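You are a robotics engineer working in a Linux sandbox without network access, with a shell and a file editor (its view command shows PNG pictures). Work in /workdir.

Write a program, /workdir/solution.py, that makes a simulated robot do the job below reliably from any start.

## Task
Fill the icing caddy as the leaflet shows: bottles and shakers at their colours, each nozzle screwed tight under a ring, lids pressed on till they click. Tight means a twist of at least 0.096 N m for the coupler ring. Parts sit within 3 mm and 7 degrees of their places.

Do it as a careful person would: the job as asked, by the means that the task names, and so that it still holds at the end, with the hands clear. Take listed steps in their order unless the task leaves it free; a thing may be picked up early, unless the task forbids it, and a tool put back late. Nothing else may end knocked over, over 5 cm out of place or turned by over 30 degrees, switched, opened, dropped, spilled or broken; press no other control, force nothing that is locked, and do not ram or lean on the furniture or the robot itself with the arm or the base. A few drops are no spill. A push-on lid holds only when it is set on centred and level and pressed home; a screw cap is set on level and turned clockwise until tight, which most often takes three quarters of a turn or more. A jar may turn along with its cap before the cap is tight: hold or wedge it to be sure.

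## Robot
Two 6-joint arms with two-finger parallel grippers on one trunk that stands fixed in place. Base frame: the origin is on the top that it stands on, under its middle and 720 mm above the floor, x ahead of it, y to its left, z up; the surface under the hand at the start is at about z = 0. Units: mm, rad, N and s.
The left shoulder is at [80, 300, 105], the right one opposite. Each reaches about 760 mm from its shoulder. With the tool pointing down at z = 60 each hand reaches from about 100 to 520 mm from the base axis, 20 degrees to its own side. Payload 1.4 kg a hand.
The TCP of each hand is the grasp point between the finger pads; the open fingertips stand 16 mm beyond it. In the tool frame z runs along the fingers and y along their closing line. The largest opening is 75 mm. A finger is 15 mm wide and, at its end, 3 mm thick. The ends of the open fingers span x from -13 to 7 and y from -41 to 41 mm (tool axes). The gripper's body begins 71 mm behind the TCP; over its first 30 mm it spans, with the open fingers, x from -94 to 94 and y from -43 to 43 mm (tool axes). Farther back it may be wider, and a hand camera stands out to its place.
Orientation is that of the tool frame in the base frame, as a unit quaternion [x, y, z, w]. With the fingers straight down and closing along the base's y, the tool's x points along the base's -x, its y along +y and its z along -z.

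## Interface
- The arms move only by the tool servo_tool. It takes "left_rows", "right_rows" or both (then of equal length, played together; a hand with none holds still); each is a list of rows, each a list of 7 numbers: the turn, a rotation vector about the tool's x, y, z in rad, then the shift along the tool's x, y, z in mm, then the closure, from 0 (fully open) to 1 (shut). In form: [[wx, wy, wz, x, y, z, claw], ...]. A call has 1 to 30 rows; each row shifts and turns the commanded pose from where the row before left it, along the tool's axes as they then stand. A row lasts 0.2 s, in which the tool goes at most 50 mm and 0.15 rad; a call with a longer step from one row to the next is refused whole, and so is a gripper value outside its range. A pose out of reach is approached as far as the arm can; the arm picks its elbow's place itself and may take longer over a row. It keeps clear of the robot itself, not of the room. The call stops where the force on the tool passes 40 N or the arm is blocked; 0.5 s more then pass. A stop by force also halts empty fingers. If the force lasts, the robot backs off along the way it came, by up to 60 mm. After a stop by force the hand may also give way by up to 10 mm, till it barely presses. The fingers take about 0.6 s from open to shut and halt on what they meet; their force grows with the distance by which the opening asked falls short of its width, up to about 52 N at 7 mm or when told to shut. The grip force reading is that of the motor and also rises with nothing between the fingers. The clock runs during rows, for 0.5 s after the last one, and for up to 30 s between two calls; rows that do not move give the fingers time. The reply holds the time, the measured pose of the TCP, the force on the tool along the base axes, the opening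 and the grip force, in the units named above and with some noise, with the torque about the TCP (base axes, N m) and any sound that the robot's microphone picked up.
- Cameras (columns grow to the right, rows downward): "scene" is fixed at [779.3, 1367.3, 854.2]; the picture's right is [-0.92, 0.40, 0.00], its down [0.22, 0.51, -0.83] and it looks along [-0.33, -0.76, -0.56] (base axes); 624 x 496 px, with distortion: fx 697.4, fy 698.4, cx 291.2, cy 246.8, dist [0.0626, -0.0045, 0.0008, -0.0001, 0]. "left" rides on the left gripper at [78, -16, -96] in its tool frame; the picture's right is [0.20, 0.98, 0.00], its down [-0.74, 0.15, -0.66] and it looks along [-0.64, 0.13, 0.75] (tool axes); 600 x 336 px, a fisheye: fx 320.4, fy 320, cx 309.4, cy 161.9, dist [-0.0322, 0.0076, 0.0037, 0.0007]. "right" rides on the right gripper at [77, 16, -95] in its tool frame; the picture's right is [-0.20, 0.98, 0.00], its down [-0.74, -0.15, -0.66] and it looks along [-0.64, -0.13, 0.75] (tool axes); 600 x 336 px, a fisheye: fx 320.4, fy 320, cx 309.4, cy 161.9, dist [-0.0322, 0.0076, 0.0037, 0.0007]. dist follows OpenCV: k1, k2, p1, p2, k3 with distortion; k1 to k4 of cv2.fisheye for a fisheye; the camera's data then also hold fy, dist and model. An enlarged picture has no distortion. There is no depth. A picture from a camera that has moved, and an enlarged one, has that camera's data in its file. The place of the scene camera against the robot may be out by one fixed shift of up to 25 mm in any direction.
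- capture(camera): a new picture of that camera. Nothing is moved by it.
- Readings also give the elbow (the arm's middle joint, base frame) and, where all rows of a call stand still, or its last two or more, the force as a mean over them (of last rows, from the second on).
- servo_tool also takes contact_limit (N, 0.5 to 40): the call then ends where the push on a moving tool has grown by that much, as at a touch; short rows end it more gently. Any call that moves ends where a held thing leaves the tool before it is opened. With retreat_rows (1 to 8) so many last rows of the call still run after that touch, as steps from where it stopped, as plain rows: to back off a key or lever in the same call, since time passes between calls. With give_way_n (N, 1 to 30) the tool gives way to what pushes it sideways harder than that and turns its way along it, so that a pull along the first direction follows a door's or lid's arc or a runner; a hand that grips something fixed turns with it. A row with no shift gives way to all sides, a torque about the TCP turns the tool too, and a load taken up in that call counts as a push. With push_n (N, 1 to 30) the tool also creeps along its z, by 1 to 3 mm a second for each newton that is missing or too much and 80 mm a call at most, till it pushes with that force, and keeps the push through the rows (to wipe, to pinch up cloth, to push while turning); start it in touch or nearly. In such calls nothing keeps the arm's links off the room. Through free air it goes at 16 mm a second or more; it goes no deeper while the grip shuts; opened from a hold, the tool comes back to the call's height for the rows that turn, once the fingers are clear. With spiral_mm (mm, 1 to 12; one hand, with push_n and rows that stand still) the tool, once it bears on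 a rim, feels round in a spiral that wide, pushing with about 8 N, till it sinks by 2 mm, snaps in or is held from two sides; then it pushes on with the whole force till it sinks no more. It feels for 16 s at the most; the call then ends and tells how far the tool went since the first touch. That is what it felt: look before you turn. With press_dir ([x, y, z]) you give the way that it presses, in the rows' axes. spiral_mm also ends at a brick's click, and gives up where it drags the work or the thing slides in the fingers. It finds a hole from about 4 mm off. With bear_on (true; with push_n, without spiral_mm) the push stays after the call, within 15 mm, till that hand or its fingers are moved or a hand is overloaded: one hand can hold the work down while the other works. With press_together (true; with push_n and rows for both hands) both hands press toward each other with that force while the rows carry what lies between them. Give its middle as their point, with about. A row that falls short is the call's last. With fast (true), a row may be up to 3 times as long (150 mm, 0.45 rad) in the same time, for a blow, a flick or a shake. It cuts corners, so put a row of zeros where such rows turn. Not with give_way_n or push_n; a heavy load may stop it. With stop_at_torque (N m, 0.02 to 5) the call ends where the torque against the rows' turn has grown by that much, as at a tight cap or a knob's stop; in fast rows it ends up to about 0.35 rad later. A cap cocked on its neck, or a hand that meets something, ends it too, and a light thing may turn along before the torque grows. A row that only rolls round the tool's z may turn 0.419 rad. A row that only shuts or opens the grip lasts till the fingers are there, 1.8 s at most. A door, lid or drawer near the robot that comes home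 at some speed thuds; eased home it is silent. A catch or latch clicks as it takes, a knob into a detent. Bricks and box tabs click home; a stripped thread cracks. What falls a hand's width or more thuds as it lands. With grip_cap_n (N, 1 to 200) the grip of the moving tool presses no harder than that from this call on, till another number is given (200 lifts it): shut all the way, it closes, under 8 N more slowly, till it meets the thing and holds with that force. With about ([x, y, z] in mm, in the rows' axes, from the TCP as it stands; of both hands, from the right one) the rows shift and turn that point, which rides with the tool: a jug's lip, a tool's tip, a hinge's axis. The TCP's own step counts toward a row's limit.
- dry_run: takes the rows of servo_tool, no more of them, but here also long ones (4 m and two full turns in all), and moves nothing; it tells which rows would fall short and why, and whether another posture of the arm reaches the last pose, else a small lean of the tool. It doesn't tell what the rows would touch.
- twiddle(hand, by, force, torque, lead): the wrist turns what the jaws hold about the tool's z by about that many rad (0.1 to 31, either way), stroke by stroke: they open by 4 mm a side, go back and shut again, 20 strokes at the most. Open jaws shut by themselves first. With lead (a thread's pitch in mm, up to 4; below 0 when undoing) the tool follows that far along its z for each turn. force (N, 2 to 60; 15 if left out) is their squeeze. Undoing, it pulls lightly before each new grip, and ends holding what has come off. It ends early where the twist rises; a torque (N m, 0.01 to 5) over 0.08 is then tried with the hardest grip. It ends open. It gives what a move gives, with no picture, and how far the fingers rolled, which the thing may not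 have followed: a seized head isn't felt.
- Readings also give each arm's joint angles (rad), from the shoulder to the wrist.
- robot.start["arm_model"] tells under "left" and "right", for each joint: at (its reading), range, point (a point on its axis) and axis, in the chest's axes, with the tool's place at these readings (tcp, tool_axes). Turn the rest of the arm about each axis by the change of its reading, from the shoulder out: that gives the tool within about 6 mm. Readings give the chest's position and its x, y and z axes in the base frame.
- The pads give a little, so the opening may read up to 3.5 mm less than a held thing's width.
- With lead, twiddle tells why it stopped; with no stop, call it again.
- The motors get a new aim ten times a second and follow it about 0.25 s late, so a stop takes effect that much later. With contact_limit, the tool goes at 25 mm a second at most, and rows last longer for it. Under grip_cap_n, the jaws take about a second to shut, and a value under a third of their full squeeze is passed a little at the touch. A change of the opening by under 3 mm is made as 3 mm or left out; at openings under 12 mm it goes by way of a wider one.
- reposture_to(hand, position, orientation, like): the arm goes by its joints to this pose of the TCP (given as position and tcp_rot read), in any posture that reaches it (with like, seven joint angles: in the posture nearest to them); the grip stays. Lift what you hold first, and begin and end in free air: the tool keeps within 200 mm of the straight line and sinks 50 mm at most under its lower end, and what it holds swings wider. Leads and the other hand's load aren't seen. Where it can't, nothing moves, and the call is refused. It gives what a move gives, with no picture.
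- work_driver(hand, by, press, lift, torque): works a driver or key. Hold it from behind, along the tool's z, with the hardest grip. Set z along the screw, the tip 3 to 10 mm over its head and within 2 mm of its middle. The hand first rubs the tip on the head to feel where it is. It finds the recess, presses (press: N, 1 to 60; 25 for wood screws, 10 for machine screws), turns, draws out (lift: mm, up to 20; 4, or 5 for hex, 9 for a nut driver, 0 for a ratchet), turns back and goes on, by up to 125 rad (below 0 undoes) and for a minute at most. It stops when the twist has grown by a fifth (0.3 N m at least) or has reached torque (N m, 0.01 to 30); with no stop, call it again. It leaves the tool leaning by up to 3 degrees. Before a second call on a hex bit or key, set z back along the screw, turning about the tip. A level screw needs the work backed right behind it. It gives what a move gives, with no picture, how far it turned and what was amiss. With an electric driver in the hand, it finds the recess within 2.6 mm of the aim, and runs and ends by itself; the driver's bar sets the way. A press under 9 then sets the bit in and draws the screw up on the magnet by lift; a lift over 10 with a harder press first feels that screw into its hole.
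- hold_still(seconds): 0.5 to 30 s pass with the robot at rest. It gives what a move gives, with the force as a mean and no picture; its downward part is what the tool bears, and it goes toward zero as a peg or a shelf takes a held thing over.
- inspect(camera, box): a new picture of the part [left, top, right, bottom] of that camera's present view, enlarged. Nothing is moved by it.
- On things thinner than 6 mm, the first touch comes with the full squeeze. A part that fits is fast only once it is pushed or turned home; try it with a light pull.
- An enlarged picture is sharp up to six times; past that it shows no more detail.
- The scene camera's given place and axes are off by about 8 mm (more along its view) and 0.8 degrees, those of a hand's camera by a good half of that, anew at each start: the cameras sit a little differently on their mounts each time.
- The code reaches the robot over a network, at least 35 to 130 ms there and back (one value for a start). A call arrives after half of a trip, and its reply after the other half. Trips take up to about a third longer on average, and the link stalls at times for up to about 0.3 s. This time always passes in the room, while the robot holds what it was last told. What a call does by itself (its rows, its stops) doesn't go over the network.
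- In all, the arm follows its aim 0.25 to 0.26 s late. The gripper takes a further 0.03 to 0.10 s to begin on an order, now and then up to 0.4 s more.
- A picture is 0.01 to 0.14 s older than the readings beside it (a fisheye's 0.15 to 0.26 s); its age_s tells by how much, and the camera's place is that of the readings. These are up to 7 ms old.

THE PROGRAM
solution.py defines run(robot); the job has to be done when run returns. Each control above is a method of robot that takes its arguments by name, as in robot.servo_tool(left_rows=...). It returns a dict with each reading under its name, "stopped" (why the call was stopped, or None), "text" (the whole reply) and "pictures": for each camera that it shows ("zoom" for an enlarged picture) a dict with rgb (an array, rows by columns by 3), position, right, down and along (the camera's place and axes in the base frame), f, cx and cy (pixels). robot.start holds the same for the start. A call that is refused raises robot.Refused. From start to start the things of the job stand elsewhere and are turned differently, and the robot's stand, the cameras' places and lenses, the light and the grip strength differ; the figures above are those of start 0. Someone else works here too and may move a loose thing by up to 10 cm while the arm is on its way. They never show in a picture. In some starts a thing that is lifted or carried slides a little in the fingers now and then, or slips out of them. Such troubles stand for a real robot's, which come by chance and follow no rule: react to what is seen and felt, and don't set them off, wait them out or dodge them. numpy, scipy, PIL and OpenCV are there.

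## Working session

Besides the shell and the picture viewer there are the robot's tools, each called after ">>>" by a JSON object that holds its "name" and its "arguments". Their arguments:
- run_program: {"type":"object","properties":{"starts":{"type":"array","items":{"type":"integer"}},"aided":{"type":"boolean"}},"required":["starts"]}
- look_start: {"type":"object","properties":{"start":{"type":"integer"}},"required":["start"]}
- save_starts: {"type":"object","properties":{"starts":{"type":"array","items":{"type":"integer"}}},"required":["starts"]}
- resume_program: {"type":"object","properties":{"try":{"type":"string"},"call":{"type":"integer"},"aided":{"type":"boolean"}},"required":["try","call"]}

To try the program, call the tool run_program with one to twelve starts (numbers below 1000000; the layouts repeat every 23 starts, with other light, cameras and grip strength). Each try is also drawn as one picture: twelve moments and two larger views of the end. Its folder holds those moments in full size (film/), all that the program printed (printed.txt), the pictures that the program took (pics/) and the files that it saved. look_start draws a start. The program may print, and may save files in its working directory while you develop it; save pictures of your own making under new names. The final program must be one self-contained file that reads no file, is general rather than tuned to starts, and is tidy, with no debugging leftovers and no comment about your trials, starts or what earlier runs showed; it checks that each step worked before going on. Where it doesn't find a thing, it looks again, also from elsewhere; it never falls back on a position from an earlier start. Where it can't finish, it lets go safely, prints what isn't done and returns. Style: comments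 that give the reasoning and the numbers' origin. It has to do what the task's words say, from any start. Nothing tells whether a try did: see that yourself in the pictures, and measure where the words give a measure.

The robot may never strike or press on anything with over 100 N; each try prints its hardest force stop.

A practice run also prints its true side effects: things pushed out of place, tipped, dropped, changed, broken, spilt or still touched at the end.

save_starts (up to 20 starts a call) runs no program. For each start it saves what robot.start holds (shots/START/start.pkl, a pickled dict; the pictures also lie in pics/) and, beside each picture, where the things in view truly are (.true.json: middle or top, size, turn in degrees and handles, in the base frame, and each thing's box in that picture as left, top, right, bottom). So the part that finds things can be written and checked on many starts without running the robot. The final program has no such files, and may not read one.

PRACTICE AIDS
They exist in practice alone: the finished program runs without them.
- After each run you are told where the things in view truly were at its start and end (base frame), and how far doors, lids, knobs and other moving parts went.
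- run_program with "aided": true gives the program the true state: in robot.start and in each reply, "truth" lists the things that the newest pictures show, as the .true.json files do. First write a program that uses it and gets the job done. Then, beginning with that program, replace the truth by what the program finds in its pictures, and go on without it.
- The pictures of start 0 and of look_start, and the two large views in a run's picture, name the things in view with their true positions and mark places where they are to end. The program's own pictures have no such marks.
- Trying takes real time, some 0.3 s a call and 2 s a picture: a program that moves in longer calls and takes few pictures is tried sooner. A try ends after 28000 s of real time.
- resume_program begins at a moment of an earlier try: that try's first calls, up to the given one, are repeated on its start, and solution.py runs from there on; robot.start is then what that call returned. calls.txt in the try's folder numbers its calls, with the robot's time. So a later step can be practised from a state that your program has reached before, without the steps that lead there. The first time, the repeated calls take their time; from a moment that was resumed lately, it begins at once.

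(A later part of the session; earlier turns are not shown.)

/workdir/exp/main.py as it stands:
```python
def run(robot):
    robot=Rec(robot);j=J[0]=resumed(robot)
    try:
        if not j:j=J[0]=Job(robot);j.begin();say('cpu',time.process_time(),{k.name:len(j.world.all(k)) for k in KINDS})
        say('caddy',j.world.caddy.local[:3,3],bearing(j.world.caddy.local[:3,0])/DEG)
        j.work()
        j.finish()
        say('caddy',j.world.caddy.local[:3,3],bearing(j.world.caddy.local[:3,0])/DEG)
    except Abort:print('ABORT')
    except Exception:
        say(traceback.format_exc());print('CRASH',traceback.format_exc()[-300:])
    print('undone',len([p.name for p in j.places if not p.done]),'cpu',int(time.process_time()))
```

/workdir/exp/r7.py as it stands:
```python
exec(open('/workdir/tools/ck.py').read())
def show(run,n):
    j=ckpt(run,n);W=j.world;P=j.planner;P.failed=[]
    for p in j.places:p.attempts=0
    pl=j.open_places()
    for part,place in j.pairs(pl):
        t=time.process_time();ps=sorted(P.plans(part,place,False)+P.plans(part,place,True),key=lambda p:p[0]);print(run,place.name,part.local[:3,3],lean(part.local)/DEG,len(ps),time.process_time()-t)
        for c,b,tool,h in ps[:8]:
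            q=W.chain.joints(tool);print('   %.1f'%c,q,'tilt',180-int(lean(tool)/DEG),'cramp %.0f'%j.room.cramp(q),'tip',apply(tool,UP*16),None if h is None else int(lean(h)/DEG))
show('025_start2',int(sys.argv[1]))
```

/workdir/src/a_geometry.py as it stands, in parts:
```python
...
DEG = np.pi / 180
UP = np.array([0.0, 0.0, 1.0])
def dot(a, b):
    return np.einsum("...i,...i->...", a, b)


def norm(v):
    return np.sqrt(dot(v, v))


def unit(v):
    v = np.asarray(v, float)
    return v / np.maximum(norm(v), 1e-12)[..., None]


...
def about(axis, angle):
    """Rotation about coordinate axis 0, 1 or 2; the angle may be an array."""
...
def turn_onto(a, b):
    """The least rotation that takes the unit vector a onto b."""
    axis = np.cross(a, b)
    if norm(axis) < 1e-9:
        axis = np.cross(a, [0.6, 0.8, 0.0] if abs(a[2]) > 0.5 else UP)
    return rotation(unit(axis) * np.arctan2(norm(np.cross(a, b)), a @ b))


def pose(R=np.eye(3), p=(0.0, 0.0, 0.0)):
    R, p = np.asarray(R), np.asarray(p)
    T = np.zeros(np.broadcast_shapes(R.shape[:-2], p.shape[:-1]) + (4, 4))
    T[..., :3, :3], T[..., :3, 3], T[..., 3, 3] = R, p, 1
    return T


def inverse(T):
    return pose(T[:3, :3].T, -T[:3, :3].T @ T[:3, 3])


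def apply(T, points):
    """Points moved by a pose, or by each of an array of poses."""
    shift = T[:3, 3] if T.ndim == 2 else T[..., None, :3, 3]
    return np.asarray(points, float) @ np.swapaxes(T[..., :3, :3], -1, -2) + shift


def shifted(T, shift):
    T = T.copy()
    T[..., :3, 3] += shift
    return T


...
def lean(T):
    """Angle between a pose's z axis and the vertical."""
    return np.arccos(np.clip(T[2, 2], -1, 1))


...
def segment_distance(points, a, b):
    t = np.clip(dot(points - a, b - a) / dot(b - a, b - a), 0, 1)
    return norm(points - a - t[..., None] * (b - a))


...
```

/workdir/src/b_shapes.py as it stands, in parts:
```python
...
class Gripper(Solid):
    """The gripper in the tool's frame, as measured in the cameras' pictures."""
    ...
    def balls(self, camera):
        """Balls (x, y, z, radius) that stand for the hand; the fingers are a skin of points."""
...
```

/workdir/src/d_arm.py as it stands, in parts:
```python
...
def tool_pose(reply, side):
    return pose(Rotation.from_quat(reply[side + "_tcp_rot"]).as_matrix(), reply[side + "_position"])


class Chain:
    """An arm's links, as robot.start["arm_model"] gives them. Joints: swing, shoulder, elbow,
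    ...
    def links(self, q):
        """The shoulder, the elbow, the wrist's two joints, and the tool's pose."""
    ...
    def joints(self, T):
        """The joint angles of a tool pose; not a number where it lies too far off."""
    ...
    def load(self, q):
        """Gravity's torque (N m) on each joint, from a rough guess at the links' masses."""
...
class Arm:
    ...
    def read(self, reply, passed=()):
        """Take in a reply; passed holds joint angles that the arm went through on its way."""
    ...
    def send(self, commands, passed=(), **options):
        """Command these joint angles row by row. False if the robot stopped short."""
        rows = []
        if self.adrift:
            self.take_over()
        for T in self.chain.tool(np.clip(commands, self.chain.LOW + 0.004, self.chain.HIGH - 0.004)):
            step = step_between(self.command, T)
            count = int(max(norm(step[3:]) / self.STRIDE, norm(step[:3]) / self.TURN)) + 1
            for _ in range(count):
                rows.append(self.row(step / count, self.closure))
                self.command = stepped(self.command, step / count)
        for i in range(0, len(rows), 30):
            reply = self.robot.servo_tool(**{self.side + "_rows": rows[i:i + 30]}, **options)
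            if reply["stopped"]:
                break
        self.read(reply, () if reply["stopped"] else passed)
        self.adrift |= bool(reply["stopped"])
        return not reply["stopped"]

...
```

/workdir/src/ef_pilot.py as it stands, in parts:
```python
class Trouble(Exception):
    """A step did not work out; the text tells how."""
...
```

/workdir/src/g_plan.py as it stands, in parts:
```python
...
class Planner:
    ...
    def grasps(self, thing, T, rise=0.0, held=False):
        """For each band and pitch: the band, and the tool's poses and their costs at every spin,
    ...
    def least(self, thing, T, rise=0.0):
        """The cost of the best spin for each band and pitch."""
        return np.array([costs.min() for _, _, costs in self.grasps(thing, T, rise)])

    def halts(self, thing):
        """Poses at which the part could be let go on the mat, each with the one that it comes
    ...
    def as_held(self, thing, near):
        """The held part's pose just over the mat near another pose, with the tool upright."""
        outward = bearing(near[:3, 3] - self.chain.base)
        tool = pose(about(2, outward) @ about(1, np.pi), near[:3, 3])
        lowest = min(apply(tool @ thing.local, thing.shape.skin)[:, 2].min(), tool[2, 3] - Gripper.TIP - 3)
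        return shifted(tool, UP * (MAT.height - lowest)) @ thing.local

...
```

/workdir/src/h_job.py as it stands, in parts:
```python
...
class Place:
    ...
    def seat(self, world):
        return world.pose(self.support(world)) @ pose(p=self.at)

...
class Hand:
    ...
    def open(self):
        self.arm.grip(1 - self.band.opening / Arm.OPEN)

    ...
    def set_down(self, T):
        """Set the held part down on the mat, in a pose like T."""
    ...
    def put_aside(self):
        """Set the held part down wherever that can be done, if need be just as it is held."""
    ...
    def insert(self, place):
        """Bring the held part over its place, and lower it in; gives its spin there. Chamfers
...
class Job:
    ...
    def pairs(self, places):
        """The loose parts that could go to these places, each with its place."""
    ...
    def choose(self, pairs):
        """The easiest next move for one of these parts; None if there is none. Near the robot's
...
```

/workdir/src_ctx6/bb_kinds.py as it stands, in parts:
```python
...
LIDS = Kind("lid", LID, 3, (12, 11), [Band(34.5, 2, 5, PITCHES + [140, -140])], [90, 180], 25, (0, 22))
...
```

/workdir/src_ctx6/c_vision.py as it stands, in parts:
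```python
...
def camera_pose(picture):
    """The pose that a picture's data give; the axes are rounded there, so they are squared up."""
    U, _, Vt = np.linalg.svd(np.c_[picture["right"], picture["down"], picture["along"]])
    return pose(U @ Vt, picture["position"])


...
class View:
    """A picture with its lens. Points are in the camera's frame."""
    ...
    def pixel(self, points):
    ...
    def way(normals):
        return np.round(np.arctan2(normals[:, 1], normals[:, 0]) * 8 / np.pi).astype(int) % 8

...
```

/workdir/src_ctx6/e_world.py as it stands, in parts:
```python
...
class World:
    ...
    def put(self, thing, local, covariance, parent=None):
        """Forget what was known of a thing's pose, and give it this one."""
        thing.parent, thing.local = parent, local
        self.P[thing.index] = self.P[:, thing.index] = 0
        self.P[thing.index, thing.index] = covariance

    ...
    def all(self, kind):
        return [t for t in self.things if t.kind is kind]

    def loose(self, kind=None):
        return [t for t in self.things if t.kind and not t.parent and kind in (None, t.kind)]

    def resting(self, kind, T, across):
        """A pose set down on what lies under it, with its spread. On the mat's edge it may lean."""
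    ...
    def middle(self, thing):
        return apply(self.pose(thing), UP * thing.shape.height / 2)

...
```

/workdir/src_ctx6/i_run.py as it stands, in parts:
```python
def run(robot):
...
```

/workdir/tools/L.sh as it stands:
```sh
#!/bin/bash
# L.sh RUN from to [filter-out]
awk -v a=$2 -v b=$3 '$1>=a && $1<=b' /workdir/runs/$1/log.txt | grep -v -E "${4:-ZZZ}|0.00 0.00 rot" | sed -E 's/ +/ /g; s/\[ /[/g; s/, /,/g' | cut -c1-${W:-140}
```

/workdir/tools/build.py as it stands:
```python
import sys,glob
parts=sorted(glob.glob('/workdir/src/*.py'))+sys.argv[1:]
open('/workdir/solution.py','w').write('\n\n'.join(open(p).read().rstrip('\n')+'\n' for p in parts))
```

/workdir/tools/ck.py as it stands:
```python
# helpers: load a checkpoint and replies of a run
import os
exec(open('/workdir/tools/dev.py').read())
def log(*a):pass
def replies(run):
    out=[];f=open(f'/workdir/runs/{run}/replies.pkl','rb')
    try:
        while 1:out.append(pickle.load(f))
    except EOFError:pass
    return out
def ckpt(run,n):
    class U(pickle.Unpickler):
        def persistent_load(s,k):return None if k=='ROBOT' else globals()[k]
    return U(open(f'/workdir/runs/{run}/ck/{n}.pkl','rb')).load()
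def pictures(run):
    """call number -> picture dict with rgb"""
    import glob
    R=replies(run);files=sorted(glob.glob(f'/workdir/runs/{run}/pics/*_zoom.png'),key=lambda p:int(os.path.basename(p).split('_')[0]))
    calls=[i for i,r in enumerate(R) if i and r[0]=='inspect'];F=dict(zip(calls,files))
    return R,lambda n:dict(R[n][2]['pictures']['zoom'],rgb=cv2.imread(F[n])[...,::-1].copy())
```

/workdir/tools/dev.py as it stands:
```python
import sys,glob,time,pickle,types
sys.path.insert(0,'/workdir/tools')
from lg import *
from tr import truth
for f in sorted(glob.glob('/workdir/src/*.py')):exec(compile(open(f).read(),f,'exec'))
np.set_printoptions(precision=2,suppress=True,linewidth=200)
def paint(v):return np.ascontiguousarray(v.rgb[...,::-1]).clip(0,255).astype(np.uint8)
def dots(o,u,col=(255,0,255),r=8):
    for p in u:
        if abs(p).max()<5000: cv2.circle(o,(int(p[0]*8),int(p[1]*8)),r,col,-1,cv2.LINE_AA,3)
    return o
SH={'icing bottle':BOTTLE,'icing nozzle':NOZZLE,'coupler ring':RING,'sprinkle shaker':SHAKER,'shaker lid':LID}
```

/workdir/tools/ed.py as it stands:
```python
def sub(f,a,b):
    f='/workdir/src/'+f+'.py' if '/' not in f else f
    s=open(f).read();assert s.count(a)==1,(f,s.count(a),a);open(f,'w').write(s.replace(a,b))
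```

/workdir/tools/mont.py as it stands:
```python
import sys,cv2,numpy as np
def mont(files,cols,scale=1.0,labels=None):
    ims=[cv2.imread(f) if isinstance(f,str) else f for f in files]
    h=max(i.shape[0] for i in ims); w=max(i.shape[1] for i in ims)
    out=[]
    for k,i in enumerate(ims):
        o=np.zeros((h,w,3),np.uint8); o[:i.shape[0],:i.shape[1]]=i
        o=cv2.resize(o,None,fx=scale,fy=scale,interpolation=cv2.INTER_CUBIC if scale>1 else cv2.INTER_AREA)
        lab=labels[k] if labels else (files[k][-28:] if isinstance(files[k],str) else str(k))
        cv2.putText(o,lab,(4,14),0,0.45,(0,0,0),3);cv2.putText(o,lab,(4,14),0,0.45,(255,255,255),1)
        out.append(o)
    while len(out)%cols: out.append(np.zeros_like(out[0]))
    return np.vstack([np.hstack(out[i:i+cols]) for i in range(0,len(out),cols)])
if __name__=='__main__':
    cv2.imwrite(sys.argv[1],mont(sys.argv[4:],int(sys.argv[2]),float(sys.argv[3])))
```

```bash
cd /workdir; cat > exp/q8.py <<'E'
exec(open('/workdir/tools/ck.py').read())
D=pickle.load(open('/tmp/bound.pkl','rb'));c=Chain('right');q=c.joints(D);ok=np.isfinite(q).all(1);q=q[ok];D=D[ok]
sh,el,pi,ya,T=c.links(q)
B=Gripper(31.5).balls(np.array([77,16,-95.]));P=apply(T,B[:,:3])
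d=segment_distance(P,sh[:,None],el[:,None])-30-B[:,3];own=d.min(1)
col=(segment_distance(P,c.base-UP*10,c.base)-52-B[:,3]).min(1)
print(np.sort(own).round(0)[::6]);print(np.sort(col).round(0)[::6])
cam=apply(T,[[77,16,-95.]])[:,0]
dc=segment_distance(cam,sh,el);t=dot(cam-sh,unit(el-sh));side=dot(cam-sh,about(2,q[:,0])[...,1])
for k in np.argsort(own)[:25:2]:print('%.0f'%own[k],B[d[k].argmin()],'cam dist %.0f along %.0f side %.0f'%(dc[k],t[k],side[k]),q[k],norm((D[k,:3,3]-c.base)[:2]).round())
E
timeout 200 python3 exp/q8.py; ls runs/025_start7/film; python3 tools/mont.py v/a.png 1 1.5 runs/025_start7/film/0[45]*.png
```

```text
[-2.  0.  3.  5.  6.  9. 11. 11. 13. 16. 16. 18. 18. 19. 21. 23. 25. 27. 29. 30. 30. 31. 31. 33. 34. 34. 35. 35. 36. 37. 37. 38. 38. 39. 40. 46. 49. 52. 56. 67.]
[-4.  3.  8. 10. 11. 13. 15. 16. 17. 18. 19. 21. 22. 23. 24. 24. 25. 26. 27. 28. 28. 28. 29. 29. 30. 31. 32. 32. 33. 34. 35. 35. 36. 36. 39. 42. 45. 46. 51. 63.]
-2 [ 87.  16. -98.  16.] cam dist 52 along 61 side -5 [ 0.16  0.43  2.3   1.26  0.12 -0.1 ] 78.0
-1 [ 87.  16. -98.  16.] cam dist 53 along 62 side 6 [-0.02  0.44  2.3   1.26  0.06 -0.05] 75.0
-1 [ 87.  16. -98.  16.] cam dist 52 along 59 side -16 [ 0.34  0.42  2.32  1.24  0.18 -0.16] 82.0
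0 [ 87.  16. -98.  16.] cam dist 54 along 57 side -9 [-0.53  0.33  2.31  1.23  0.12 -0.14] 89.0
2 [ 87.  16. -98.  16.] cam dist 55 along 57 side 16 [-0.21  0.33  2.31  1.23 -0.    0.  ] 82.0
2 [ 87.  16. -98.  16.] cam dist 55 along 53 side 27 [-0.39  0.3   2.35  1.22 -0.05  0.06] 75.0
3 [ 87.  16. -98.  16.] cam dist 55 along 47 side 29 [-0.38  0.19  2.37  1.19 -0.05  0.08] 83.0
4 [ 87.  16. -98.  16.] cam dist 56 along 55 side -23 [ 0.3   0.31  2.33  1.21  0.19 -0.21] 93.0
4 [ 87.  16. -98.  16.] cam dist 56 along 40 side 31 [-0.36  0.09  2.38  1.15 -0.05  0.1 ] 93.0
5 [ 87.  16. -98.  16.] cam dist 55 along 43 side 39 [-0.56  0.15  2.42  1.17 -0.1   0.14] 73.0
5 [ 87.  16. -98.  16.] cam dist 52 along 29 side 45 [-0.52 -0.12  2.51  1.11 -0.08  0.2 ] 79.0
6 [ 87.  16. -98.  16.] cam dist 60 along 45 side 16 [-0.21  0.15  2.32  1.16 -0.    0.  ] 107.0
6 [ 87.  16. -98.  16.] cam dist 57 along 51 side 37 [-0.58  0.28  2.38  1.21 -0.1   0.11] 71.0
00_0s.png
01_45s.png
02_70s.png
03_113s.png
04_162s.png
05_230s.png
06_287s.png
07_400s.png
08_557s.png
09_734s.png
10_814s.png
11_935s.png
```

```bash
cd /workdir; cat exp/p1.py | head -70
```

```text
import sys;sys.path.insert(0,'tools')
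from ed import sub
sub('ef_pilot','''    def straight(self, goal, pace, **options):
        """Take the tool along a straight line."""
        world, start = self.world, self.world.pose(self.world.hand)
        step = step_between(start, goal)
        shares = np.linspace(0, 1, int(norm(step[3:]) / 12) + 2)[1:]
        path = [self.reach(stepped(start, share * step)) for share in shares]
        play = np.clip(self.arm.play + 2 * (path[-1] - self.here()) / Arm.BACKLASH, -1, 1)
        return self.move(([world.read_joints(q, play) for q in path], pace), **options)
''','''    def along(self, tools, pace, **options):
        """Take the tool through these poses, allowing for each joint's play where it turns about."""
        play, last, path = self.arm.play, self.here(), []
        for q in map(self.reach, tools):
            play, last = np.clip(play + 2 * (q - last) / Arm.BACKLASH, -1, 1), q
            path.append(self.world.read_joints(q, play))
        return self.move((path, pace), **options)

    def straight(self, goal, pace, **options):
        start = self.world.pose(self.world.hand)
        step = step_between(start, goal)
        shares = np.linspace(0, 1, int(norm(step[3:]) / 12) + 2)[1:]
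        return self.along([stepped(start, share * step) for share in shares], pace, **options)
''')
s=open('src/h_job.py').read()
a=s.index('    def screw(self, place):');b=s.index('    def fit(self, place):')
s=s[:a]+'''    def screw(self, place):
        """Turn a ring that is on its thread, stroke by stroke, till the twist is there twice
        running. The robot's own twiddle opens the jaws too wide for the nozzles next to it."""
        world, pilot, ring, stops, turned = self.world, self.pilot, place.part, 0, 0.0
        grasp = self.band.tools[0, 0]

        def tool(turn):
            """The hand straight over the ring, turned so far clockwise."""
            return pose(world.pose(ring.parent)[:3, :3] @ about(2, -turn), world.pose(ring)[:3, 3]) @ grasp

        def turn_now():
            """The hand's present turn, counted as the stroke's are."""
            turn = bearing(grasp[:3, 0]) - bearing(world.relative(world.hand, ring.parent)[0][:3, 0])
            roll = world.chain.joints(tool(first))[5]
            return first + wrap(turn - first - pilot.here()[5] + roll) + pilot.here()[5] - roll

        def arc(start, end):
            return np.linspace(start, end, int(abs(end - start) / 0.15) + 2)[1:]

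        first, last = self.planner.stroke(ring, tool)
        log("stroke", first, last, last - first)
        while turned < 2 * 7 / self.THREAD * 2 * np.pi:
            pilot.straight(tool(turn_now()), 0.2)
            pilot.along([tool(turn) for turn in arc(turn_now(), first)], 0.9)
            self.eyes.look(ring.parent, ring, also=[place.surroundings(world)])
            log("ring", ring.local[:3, 3], step_between(tool(first), world.pose(world.hand)))
            if not self.line_up(ring, lambda: tool(first), 2.5):
                return False
            self.arm.grip(1.0, grip_cap_n=self.GRIP)
            start = turn_now()
            path = [shifted(tool(turn), -UP * (turn - start) / (2 * np.pi) * self.THREAD) for turn in arc(start, last)]
            pilot.along(path, 0.8, learn=False, stop_at_torque=self.TWIST)
            reply, rolled = self.arm.reply, turn_now() - start
            turned += max(rolled, 0.3)
            log("reply", reply)
            log("rolled", rolled, turned)
            self.arm.grip(1 - (self.band.width + 2 * Planner.ROOM) / Arm.OPEN)
            height = max(ring.local[2, 3] - rolled / (2 * np.pi) * self.THREAD, place.at[2] - place.sink)
            world.put(ring, shifted(ring.local, UP * (height - ring.local[2, 3])), spread(1, 1, 0.5, 1), ring.parent)
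            world.loosen(ring.parent, spread(0.7, 1, 0.4, 0))
            stops = (stops * (rolled < 0.4) + 1) * bool(reply["stopped"])
            if stops == 2:
                return True
        return False
```

```bash
cd /workdir; cat > /tmp/e.py <<'E'
import sys;sys.path.insert(0,'/workdir/tools')
from ed import sub
sub('g_plan','''        """Every way to take a part: the cost to the end, the band, the tool's pose, the first halt."""
        kind = thing.kind
        pitches = np.abs(np.concatenate([band.pitches for band in kind.bands]))
        first = np.arange(len(pitches)) < len(kind.bands[0].pitches)
        last = self.least(thing, place.seat(self.world), place.entry + 3)
        # A lid that is held askew pivots in the fingers when it is pressed.
        last = np.where(first & (pitches < (8 if kind is LIDS else 15) * DEG), last + 3 * pitches, np.inf)
        after, stops = last, [None] * len(last)
''','''        """Every way to take a part: the cost to the end, the band, the tool's pose, the first halt.
        A part of another kind than the place's is only moved out of the way."""
        kind, T = thing.kind, self.world.pose(thing)
        pitches = np.abs(np.concatenate([band.pitches for band in kind.bands]))
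        last = np.full(len(pitches), 0.0 if halting else np.inf)
        if kind is place.kind:
            # A lid that is held askew pivots in the fingers when it is pressed.
            upright = pitches < (8 if kind is LIDS else 15) * DEG
            upright[len(kind.bands[0].pitches):] = False
            last = np.where(upright, self.least(thing, place.seat(self.world), place.entry + 3)
                            + 3 * pitches, np.inf)
        after, stops, stances = last, [None] * len(last), [T]
''')
sub('g_plan','''            put, take = (np.array([self.least(thing, T) for T in poses]) for poses in zip(*halts))''',
'''            put, take = (np.array([self.least(thing, at) for at in poses]) for poses in zip(*halts))''')
sub('g_plan','''        rows = zip(self.grasps(thing, self.world.pose(thing)), after, stops)
        return [(cost + rest, band, tool, stop) for (band, tools, costs), rest, stop in rows
''','''            if 0.1 < lean(T) < 0.7:  # it leans on the mat's edge, and may be gripped as if it stood
                stances.append(shifted(righted(T), 8 * (T[:3, 2] - UP)))
        return [(cost + rest, band, tool, stop) for stance in stances
                for (band, tools, costs), rest, stop in zip(self.grasps(thing, stance), after, stops)
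''')
sub('a_geometry','''def spread(''','''def righted(T):
    return pose(turn_onto(T[:3, 2], UP) @ T[:3, :3], T[:3, 3])


def spread(''')
sub('h_job','''        if lean(T) < 0.7:
            T = pose(turn_onto(T[:3, 2], UP) @ T[:3, :3], T[:3, 3])
        world.put(thing, *world.resting(thing.kind, T, 4))''','''        world.put(thing, *world.resting(thing.kind, righted(T) if lean(T) < 0.7 else T, 4))''')
sub('h_job','''    def put_aside(self):
        """Set the held part down wherever that can be done, if need be just as it is held."""
        thing = self.world.held
        poses = [T for T, _ in self.planner.halts(thing)]
        for T in poses + [self.planner.as_held(thing, T) for T in poses[::len(poses) // 3]]:
''','''    def put_aside(self, *planned):
        """Set the held part down as planned, else wherever that can be done, if need be just as
        it is held."""
        thing = self.world.held
        poses = [T for T, _ in self.planner.halts(thing)]
        for T in [*planned, *poses] + [self.planner.as_held(thing, T) for T in poses[::len(poses) // 3]]:
''')
sub('h_job','''                    self.set_down(T)

''','''                    self.set_down(T)
        if self.world.held:
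            raise Trouble(f"the {thing.kind.name} cannot be put down")

''')
sub('h_job','''            self.hand.put_aside()
        if self.world.held:
            raise Trouble(f"the {self.world.held.kind.name} cannot be put down")
''','''            self.hand.put_aside()
''')
sub('h_job','''            self.hand.set_down(halt)''','''            self.hand.put_aside(halt)''')
sub('h_job','''        plan = self.choose(self.pairs(places))
''','''        pairs = self.pairs(places)
        in_the_way = [(other, place) for part, place in pairs for other in world.loose()
                      if other.kind is not kind and norm(world.middle(other) - world.middle(part)) < 120]
        plan = self.choose(pairs) or self.choose(in_the_way)
''')
E
python3 /tmp/e.py && python3 tools/build.py exp/devlog.py exp/main.py && python3 tools/lint.py;  timeout 200 python3 exp/r7.py 426
```

```text
attr? P copy 1308
unused ['__getattr__', 'given', 'persistent_id', 'persistent_load']
025_start2 nozzle of the orange bottle [ 141.19 -336.34    4.06] 20.0035950226825 21 2.4457890719999997
   15.2 [-0.82  0.2   2.36  1.19 -0.12  0.21] tilt 35 cramp -8 tip [ 137.4  -334.46   10.7 ] 25
   15.7 [-0.8   0.06  2.41  1.15 -0.11  0.24] tilt 28 cramp -3 tip [ 137.64 -334.9    10.1 ] 25
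   16.3 [-0.99  0.15  2.4   1.17 -0.18  0.29] tilt 35 cramp -3 tip [ 137.93 -334.26   10.7 ] 25
   17.0 [-0.96  0.01  2.46  1.14 -0.15  0.34] tilt 28 cramp -1 tip [ 138.05 -334.74   10.1 ] 25
   18.3 [-0.78 -0.08  2.47  1.12 -0.09  0.28] tilt 21 cramp 2 tip [ 137.9  -335.36    9.45] 25
   18.7 [-0.92 -0.13  2.51  1.11 -0.13  0.39] tilt 21 cramp 2 tip [ 138.17 -335.25    9.45] 25
   21.5 [-0.65  0.09  2.39  1.16 -0.06  0.14] tilt 28 cramp 1 tip [ 137.29 -335.16   10.1 ] 25
   22.0 [-0.87 -0.28  2.55  1.09 -0.09  0.45] tilt 14 cramp 6 tip [ 138.3  -335.78    8.78] 25
```

>>> {"name": "run_program", "arguments": {"starts": [2,7,4,10]}}

```text
start 2: the program ran to its end; ended at 29 s after 14 calls; force stops 0; side effects: none; picture: runs/030_start2/film.png
truly, at the start (base frame, mm): sprinkle shaker middle [164.0, -66.0, 32.0], turned 176.0 degrees; icing bottle middle [290.0, -145.0, 49.0], turned -90.0 degrees; icing nozzle middle [139.0, -336.0, 19.0], turned -51.0 degrees; icing bottle middle [394.0, -134.0, 49.0], turned -47.0 degrees; icing nozzle middle [138.0, -468.0, 19.0], turned -156.0 degrees; icing bottle middle [290.0, -60.0, 49.0], turned -90.0 degrees; icing nozzle middle [218.0, -524.0, 22.0], turned 13.0 degrees; icing bottle middle [362.0, -30.0, 49.0], turned -145.0 degrees; icing nozzle middle [111.0, -574.0, 8.0], turned -94.0 degrees; sprinkle shaker middle [229.0, -89.0, 32.0], turned -156.0 degrees; sprinkle shaker middle [182.0, -265.0, 32.0], turned 169.0 degrees; coupler ring middle [260.0, -665.0, 14.0], turned -90.0 degrees; coupler ring middle [260.0, -735.0, 14.0], turned -90.0 degrees; coupler ring middle [163.0, -662.0, 14.0], turned -94.0 degrees; coupler ring middle [45.0, -623.0, 8.0], turned 88.0 degrees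; shaker lid middle [330.0, -665.0, 13.0], turned -90.0 degrees
truly, at the end (base frame, mm): sprinkle shaker middle [164.0, -66.0, 32.0], turned 176.0 degrees; icing bottle middle [290.0, -145.0, 49.0], turned -90.0 degrees; icing nozzle middle [139.0, -336.0, 19.0], turned -51.0 degrees; icing bottle middle [394.0, -134.0, 49.0], turned -47.0 degrees; icing nozzle middle [138.0, -468.0, 19.0], turned -156.0 degrees; icing bottle middle [290.0, -60.0, 49.0], turned -90.0 degrees; icing nozzle middle [218.0, -524.0, 22.0], turned 13.0 degrees; icing bottle middle [362.0, -30.0, 49.0], turned -145.0 degrees; icing nozzle middle [111.0, -574.0, 8.0], turned -94.0 degrees; sprinkle shaker middle [229.0, -89.0, 32.0], turned -156.0 degrees; sprinkle shaker middle [182.0, -265.0, 32.0], turned 169.0 degrees; coupler ring middle [260.0, -665.0, 14.0], turned -90.0 degrees; coupler ring middle [260.0, -735.0, 14.0], turned -90.0 degrees; coupler ring middle [163.0, -662.0, 14.0], turned -94.0 degrees; coupler ring middle [45.0, -623.0, 8.0], turned 88.0 degrees; shaker lid middle [330.0, -665.0, 13.0], turned -90.0 degrees
CRASH                     ~~~~~~~^^
  File "solution.py", line 2040, in begin
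    self.eyes.find_caddy(self.lookouts())
    ~~~~~~~~~~~~~~~~~~~~^^^^^^^^^^^^^^^^^
  File "solution.py", line 1358, in find_caddy
    raise Trouble("the caddy is not to be seen")
<run_path>.Trouble: the caddy is not to be seen

undone 18 cpu 4

start 7: the program ran to its end; ended at 31 s after 14 calls; force stops 0; side effects: none; picture: runs/030_start7/film.png
truly, at the start (base frame, mm): sprinkle shaker middle [205.0, -30.0, 32.0], turned -90.0 degrees; icing bottle middle [309.0, -145.0, 49.0], turned -118.0 degrees; icing nozzle middle [135.0, -316.0, 16.0], turned -64.0 degrees; icing bottle middle [399.0, -129.0, 49.0], turned 28.0 degrees; icing nozzle middle [61.0, -470.0, 16.0], turned 156.0 degrees; icing bottle middle [264.0, -69.0, 49.0], turned 49.0 degrees; icing nozzle middle [152.0, -528.0, 22.0], turned 54.0 degrees; icing bottle middle [375.0, -60.0, 49.0], turned -90.0 degrees; icing nozzle middle [108.0, -622.0, 16.0], turned 180.0 degrees; sprinkle shaker middle [168.0, -83.0, 32.0], turned -142.0 degrees; sprinkle shaker middle [201.0, -261.0, 32.0], turned -109.0 degrees; coupler ring middle [260.0, -665.0, 14.0], turned -90.0 degrees; coupler ring middle [260.0, -735.0, 14.0], turned -90.0 degrees; coupler ring middle [178.0, -594.0, 14.0], turned -77.0 degrees; coupler ring middle [210.0, -760.0, 14.0], turned 1.0 degrees; shaker lid middle [330.0, -665.0, 13.0], turned -90.0 degrees
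truly, at the end (base frame, mm): sprinkle shaker middle [205.0, -30.0, 32.0], turned -90.0 degrees; icing bottle middle [309.0, -145.0, 49.0], turned -118.0 degrees; icing nozzle middle [135.0, -316.0, 16.0], turned -64.0 degrees; icing bottle middle [399.0, -129.0, 49.0], turned 28.0 degrees; icing nozzle middle [61.0, -470.0, 16.0], turned 156.0 degrees; icing bottle middle [264.0, -69.0, 49.0], turned 49.0 degrees; icing nozzle middle [152.0, -528.0, 22.0], turned 54.0 degrees; icing bottle middle [375.0, -60.0, 49.0], turned -90.0 degrees; icing nozzle middle [108.0, -622.0, 16.0], turned 180.0 degrees; sprinkle shaker middle [168.0, -83.0, 32.0], turned -142.0 degrees; sprinkle shaker middle [201.0, -261.0, 32.0], turned -109.0 degrees; coupler ring middle [260.0, -665.0, 14.0], turned -90.0 degrees; coupler ring middle [260.0, -735.0, 14.0], turned -90.0 degrees; coupler ring middle [178.0, -594.0, 14.0], turned -77.0 degrees; coupler ring middle [210.0, -760.0, 14.0], turned 1.0 degrees; shaker lid middle [330.0, -665.0, 13.0], turned -90.0 degrees
CRASH                     ~~~~~~~^^
  File "solution.py", line 2040, in begin
    self.eyes.find_caddy(self.lookouts())
    ~~~~~~~~~~~~~~~~~~~~^^^^^^^^^^^^^^^^^
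  File "solution.py", line 1358, in find_caddy
    raise Trouble("the caddy is not to be seen")
<run_path>.Trouble: the caddy is not to be seen

undone 18 cpu 4

start 4: the program ran to its end; ended at 2209 s after 1377 calls; force stops 0; side effects: none; picture: runs/030_start4/film.png
truly, at the start (base frame, mm): sprinkle shaker middle [581.0, 574.0, 32.0], turned 136.0 degrees; icing bottle middle [591.0, 485.0, 49.0], turned 171.0 degrees; icing nozzle middle [263.0, 447.0, 16.0], turned -53.0 degrees; icing bottle middle [658.0, 410.0, 49.0], turned -135.0 degrees; icing nozzle middle [185.0, 360.0, 16.0], turned 102.0 degrees; icing bottle middle [663.0, 553.0, 49.0], turned 113.0 degrees; icing nozzle middle [133.0, 332.0, 16.0], turned 118.0 degrees; icing bottle middle [718.0, 470.0, 49.0], turned -135.0 degrees; icing nozzle middle [159.0, 226.0, 22.0], turned -76.0 degrees; sprinkle shaker middle [473.0, 664.0, 26.0], turned 131.0 degrees; sprinkle shaker middle [505.0, 489.0, 32.0], turned -161.0 degrees; coupler ring middle [209.0, 124.0, 14.0], turned -135.0 degrees; coupler ring middle [159.0, 74.0, 14.0], turned -135.0 degrees; coupler ring middle [161.0, 151.0, 14.0], turned 50.0 degrees; coupler ring middle [110.0, 124.0, 14.0], turned -135.0 degrees; shaker lid middle [258.0, 74.0, 13.0], turned -135.0 degrees
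truly, at the end (base frame, mm): sprinkle shaker middle [353.0, 234.0, 38.0], turned 99.0 degrees; icing bottle middle [467.0, 255.0, 55.0], turned 133.0 degrees; icing nozzle middle [467.0, 255.0, 106.0], turned -92.0 degrees; icing bottle middle [421.0, 211.0, 55.0], turned -136.0 degrees; icing nozzle middle [421.0, 211.0, 106.0], turned 12.0 degrees; icing bottle middle [376.0, 165.0, 55.0], turned 44.0 degrees; icing nozzle middle [331.0, 120.0, 106.0], turned 105.0 degrees; icing bottle middle [331.0, 120.0, 55.0], turned -134.0 degrees; icing nozzle middle [375.0, 165.0, 106.0], turned 165.0 degrees; sprinkle shaker middle [398.0, 279.0, 38.0], turned -172.0 degrees; sprinkle shaker middle [308.0, 189.0, 38.0], turned 153.0 degrees; coupler ring middle [421.0, 211.0, 88.0], turned -101.0 degrees; coupler ring middle [467.0, 255.0, 88.0], turned -52.0 degrees; coupler ring middle [376.0, 165.0, 88.0], turned 45.0 degrees; coupler ring middle [331.0, 120.0, 88.0], turned 2.0 degrees; shaker lid middle [398.0, 279.0, 63.0], turned -5.0 degrees
a lid is no longer where it was
no lid is to be found within reach
no lid is to be found within reach
undone 1 cpu 139

start 10: the program ran to its end; ended at 1628 s after 957 calls; force stops 0; side effects: none; picture: runs/030_start10/film.png
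truly, at the start (base frame, mm): sprinkle shaker middle [106.0, -72.0, 26.0], turned 19.0 degrees; icing bottle middle [290.0, -145.0, 49.0], turned -90.0 degrees; icing nozzle middle [137.0, -318.0, 19.0], turned -100.0 degrees; icing bottle middle [396.0, -147.0, 49.0], turned 82.0 degrees; icing nozzle middle [130.0, -426.0, 16.0], turned 31.0 degrees; icing bottle middle [290.0, -60.0, 49.0], turned -90.0 degrees; icing nozzle middle [113.0, -539.0, 8.0], turned 94.0 degrees; icing bottle middle [375.0, -60.0, 49.0], turned -90.0 degrees; icing nozzle middle [72.0, -547.0, 16.0], turned 6.0 degrees; sprinkle shaker middle [205.0, -100.0, 32.0], turned -90.0 degrees; sprinkle shaker middle [163.0, -166.0, 32.0], turned -123.0 degrees; coupler ring middle [260.0, -665.0, 14.0], turned -90.0 degrees; coupler ring middle [260.0, -735.0, 14.0], turned -90.0 degrees; coupler ring middle [137.0, -684.0, 11.0], turned -27.0 degrees; coupler ring middle [190.0, -735.0, 14.0], turned -90.0 degrees; shaker lid middle [330.0, -665.0, 13.0], turned -90.0 degrees
truly, at the end (base frame, mm): sprinkle shaker middle [285.0, -485.0, 38.0], turned -141.0 degrees; icing bottle middle [349.0, -390.0, 55.0], turned -91.0 degrees; icing nozzle middle [348.0, -581.0, 106.0], turned -14.0 degrees; icing bottle middle [349.0, -454.0, 55.0], turned 0.0 degrees; icing nozzle middle [348.0, -454.0, 106.0], turned 4.0 degrees; icing bottle middle [349.0, -518.0, 55.0], turned 179.0 degrees; icing nozzle middle [349.0, -518.0, 106.0], turned -134.0 degrees; icing bottle middle [348.0, -581.0, 55.0], turned 180.0 degrees; icing nozzle middle [349.0, -390.0, 106.0], turned 101.0 degrees; sprinkle shaker middle [285.0, -421.0, 38.0], turned 128.0 degrees; sprinkle shaker middle [286.0, -549.0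, 38.0], turned 60.0 degrees; coupler ring middle [349.0, -390.0, 88.0], turned -34.0 degrees; coupler ring middle [348.0, -581.0, 88.0], turned -59.0 degrees; coupler ring middle [349.0, -454.0, 88.0], turned -37.0 degrees; coupler ring middle [349.0, -518.0, 88.0], turned -49.0 degrees; shaker lid middle [285.0, -421.0, 63.0], turned -60.0 degrees
a nozzle is no longer where it was
undone 0 cpu 91
```

```bash
cd /workdir; W=150 tools/L.sh 030_start2 0 14 | head -30; python3 tools/mont.py v/a.png 6 0.4 runs/030_start2/pics/*zoom.png runs/030_start7/pics/*zoom.png
```

```text
2 fit Gripper 0.81 0.92 rot [-0.1 -0.1 0. ] xyz [-2.9 -1.6 -8.4]
2 route 12 52.68
3 move [-5. 11. -9. 6. -2. -4.] t 7.7 F [1.0,-1.1,1.6] M [-0.04,0.05,-0.02] open 0.0 gf 35.9 
4 caddy 0.0 0.0
4 route 5 118.64
5 move [-2. -3. 14. -11. 3. 3.] t 10.7 F [0.2,-0.1,-0.6] M [-0.02,0.02,0.03] open 0.0 gf 36.3 
6 caddy 0.13 0.9
6 route 14 116.61
7 move [6. -3. -11. -13. -3. 2.] t 14.8 F [0.9,-0.3,0.7] M [0.02,0.01,0.03] open 0.0 gf 36.0 
8 caddy 0.96 1.0
8 route 18 28.49
9 move [39. -16. 3. -8. 25. 43.] t 19.4 F [-0.6,0.0,0.6] M [-0.04,0.0,0.0] open 0.0 gf 35.8 
10 caddy 0.0 0.0
10 route 6 82.02
11 move [-10. 12. 7. 10. -6. -1.] t 22.5 F [-0.9,-0.1,-1.8] M [-0.01,-0.01,0.02] open 0.0 gf 36.0 
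12 caddy 0.15 0.95
12 route 22 79.95
13 move [16. -11. -4. 4. 17. -0.] t 28.6 F [0.5,-0.7,-0.6] M [0.06,0.02,0.06] open 0.0 gf 36.3 
14 caddy 0.98 1.0
14 Traceback (most recent call last):
```

View /workdir/v/a.png

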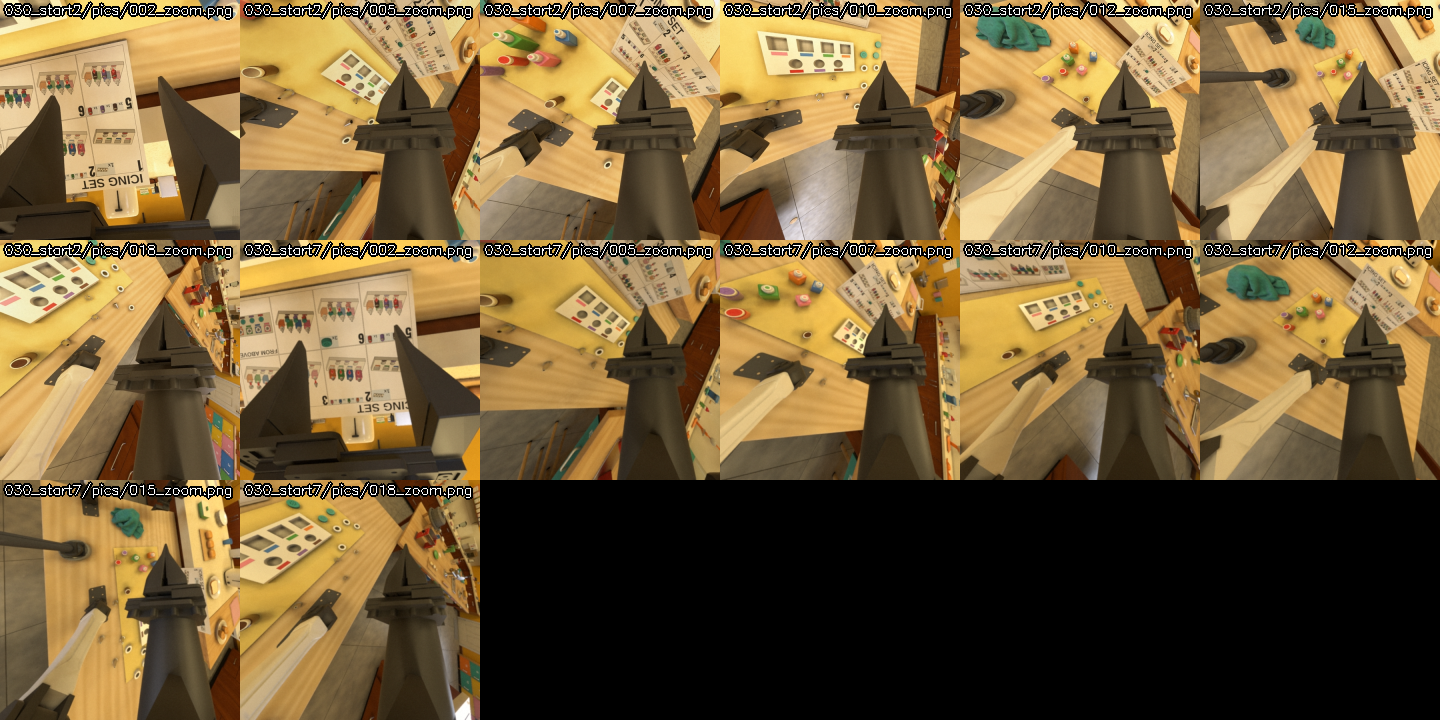

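```bash
cd /workdir; cat > exp/r9.py <<'E'
exec(open('/workdir/tools/ck.py').read())
for run,N in(('030_start2',15),('025_start2',16),('030_start4',30)):
    R=replies(run);side='left' if run.endswith('4') else 'right'
    lens=View(R[0]['pictures'][side]);mount=inverse(tool_pose(R[0],side))@camera_pose(R[0]['pictures'][side])
    for n in range(1,N):
        name,kw,r=R[n]
        if name=='inspect':
            p=r['pictures']['zoom'];last=[x for x in R[1:n] if x[0]=='servo_tool'][-1][2]
            cam=tool_pose(last,side)@mount;a=cam[:3,:3].T@np.array(p['along'])
            print(run,n,kw['box'],'f %.0f'%p['f'],'half %.0f deg'%(np.arctan(300/p['f'])/DEG),'centre',lens.pixel(a),p['cx'],p['cy'])
E
timeout 200 python3 exp/r9.py
```

```text
030_start2 2 [153, 0, 489, 336] f 443 half 34 deg centre [309.47 162.37] 273.7 285.9
030_start2 4 [0, 0, 336, 336] f 195 half 57 deg centre [309.97 162.18] 417.1 182.6
030_start2 6 [0, 0, 336, 336] f 195 half 57 deg centre [309.41 162.09] 417.1 182.6
030_start2 8 [0, 0, 336, 336] f 195 half 57 deg centre [309.49 162.51] 417.1 182.6
030_start2 10 [0, 0, 336, 336] f 195 half 57 deg centre [309.54 162.7 ] 417.1 182.6
030_start2 12 [0, 0, 336, 336] f 195 half 57 deg centre [309.75 162.56] 417.1 182.6
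030_start2 14 [0, 0, 336, 336] f 195 half 57 deg centre [309.85 161.62] 417.1 182.6
025_start2 2 [151, 58, 491, 336] f 440 half 34 deg centre [309.3  161.97] 273.6 228.4
025_start2 4 [0, 0, 327, 127] f 324 half 43 deg centre [309.35 161.83] 580.1 469.5
025_start2 6 [37, 0, 292, 141] f 457 half 33 deg centre [310.51 161.98] 624.8 500.7
025_start2 8 [15, 0, 305, 131] f 378 half 38 deg centre [309.63 162.1 ] 605.1 484.8
025_start2 9 [104, 0, 241, 127] f 935 half 18 deg centre [309.51 162.01] 803.6 668.9
025_start2 10 [107, 0, 239, 40] f 991 half 17 deg centre [309.47 161.98] 834.5 837.4
025_start2 11 [173, 0, 297, 40] f 1280 half 13 deg centre [309.44 161.95] 652.4 945.3
025_start2 12 [210, 0, 335, 98] f 1346 half 13 deg centre [309.44 161.95] 480.8 828.6
025_start2 13 [26, 126, 158, 257] f 738 half 22 deg centre [309.4  161.92] 981.1 194.4
025_start2 14 [52, 0, 182, 51] f 762 half 21 deg centre [309.4  161.92] 937.8 742.2
025_start2 15 [23, 173, 143, 294] f 705 half 23 deg centre [309.35 161.88] 1006.8 53.8
030_start4 2 [129, 0, 465, 336] f 442 half 34 deg centre [309.23 161.74] 327.8 285.9
030_start4 4 [264, 0, 600, 336] f 328 half 42 deg centre [309.38 161.2 ] 63.6 284.8
030_start4 6 [334, 6, 587, 259] f 453 half 34 deg centre [309.08 161.73] -35.2 376.6
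030_start4 8 [310, 0, 600, 290] f 385 half 38 deg centre [309.04 161.01] -0.9 342.9
030_start4 9 [307, 28, 420, 140] f 1494 half 11 deg centre [309.01 160.99] 16.2 701.9
030_start4 10 [381, 54, 508, 181] f 1120 half 15 deg centre [308.96 161.  ] -255.4 493.5
030_start4 11 [354, 0, 462, 108] f 1342 half 13 deg centre [308.95 160.97] -186.0 830.0
030_start4 12 [405, 134, 537, 266] f 974 half 17 deg centre [308.75 160.94] -301.2 146.2
030_start4 13 [423, 0, 544, 120] f 885 half 19 deg centre [308.62 160.91] -331.6 682.7
030_start4 14 [326, 99, 449, 222] f 1414 half 12 deg centre [308.57 160.89] -73.4 306.8
030_start4 15 [266, 5, 365, 104] f 1658 half 10 deg centre [308.57 160.89] 263.9 903.5
030_start4 16 [310, 124, 429, 244] f 1489 half 11 deg centre [308.52 160.87] -2.2 186.8
030_start4 17 [457, 0, 576, 118] f 742 half 22 deg centre [308.48 160.85] -374.1 651.7
030_start4 19 [310, 0, 600, 290] f 385 half 38 deg centre [309.29 161.21] -0.9 342.9
030_start4 20 [311, 30, 446, 165] f 1234 half 14 deg centre [309.3  161.17] -6.2 586.6
030_start4 21 [362, 0, 494, 132] f 1042 half 16 deg centre [309.33 161.18] -173.4 688.5
030_start4 22 [353, 70, 492, 209] f 1120 half 15 deg centre [309.4  161.18] -153.8 394.9
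030_start4 23 [256, 0, 375, 118] f 1392 half 12 deg centre [309.43 161.15] 269.1 791.9
030_start4 24 [386, 94, 524, 233] f 1033 half 16 deg centre [309.47 161.15] -252.6 293.1
030_start4 25 [397, 27, 534, 165] f 909 half 18 deg centre [309.5  161.15] -255.6 551.5
030_start4 26 [427, 75, 565, 213] f 847 half 20 deg centre [309.54 161.14] -327.4 367.1
030_start4 27 [443, 206, 559, 322] f 841 half 20 deg centre [309.6  161.15] -377.8 -76.4
030_start4 28 [406, 221, 520, 336] f 1008 half 17 deg centre [309.63 161.15] -318.4 -177.6
030_start4 29 [390, 163, 517, 290] f 1046 half 16 deg centre [309.67 161.15] -269.4 29.5
```

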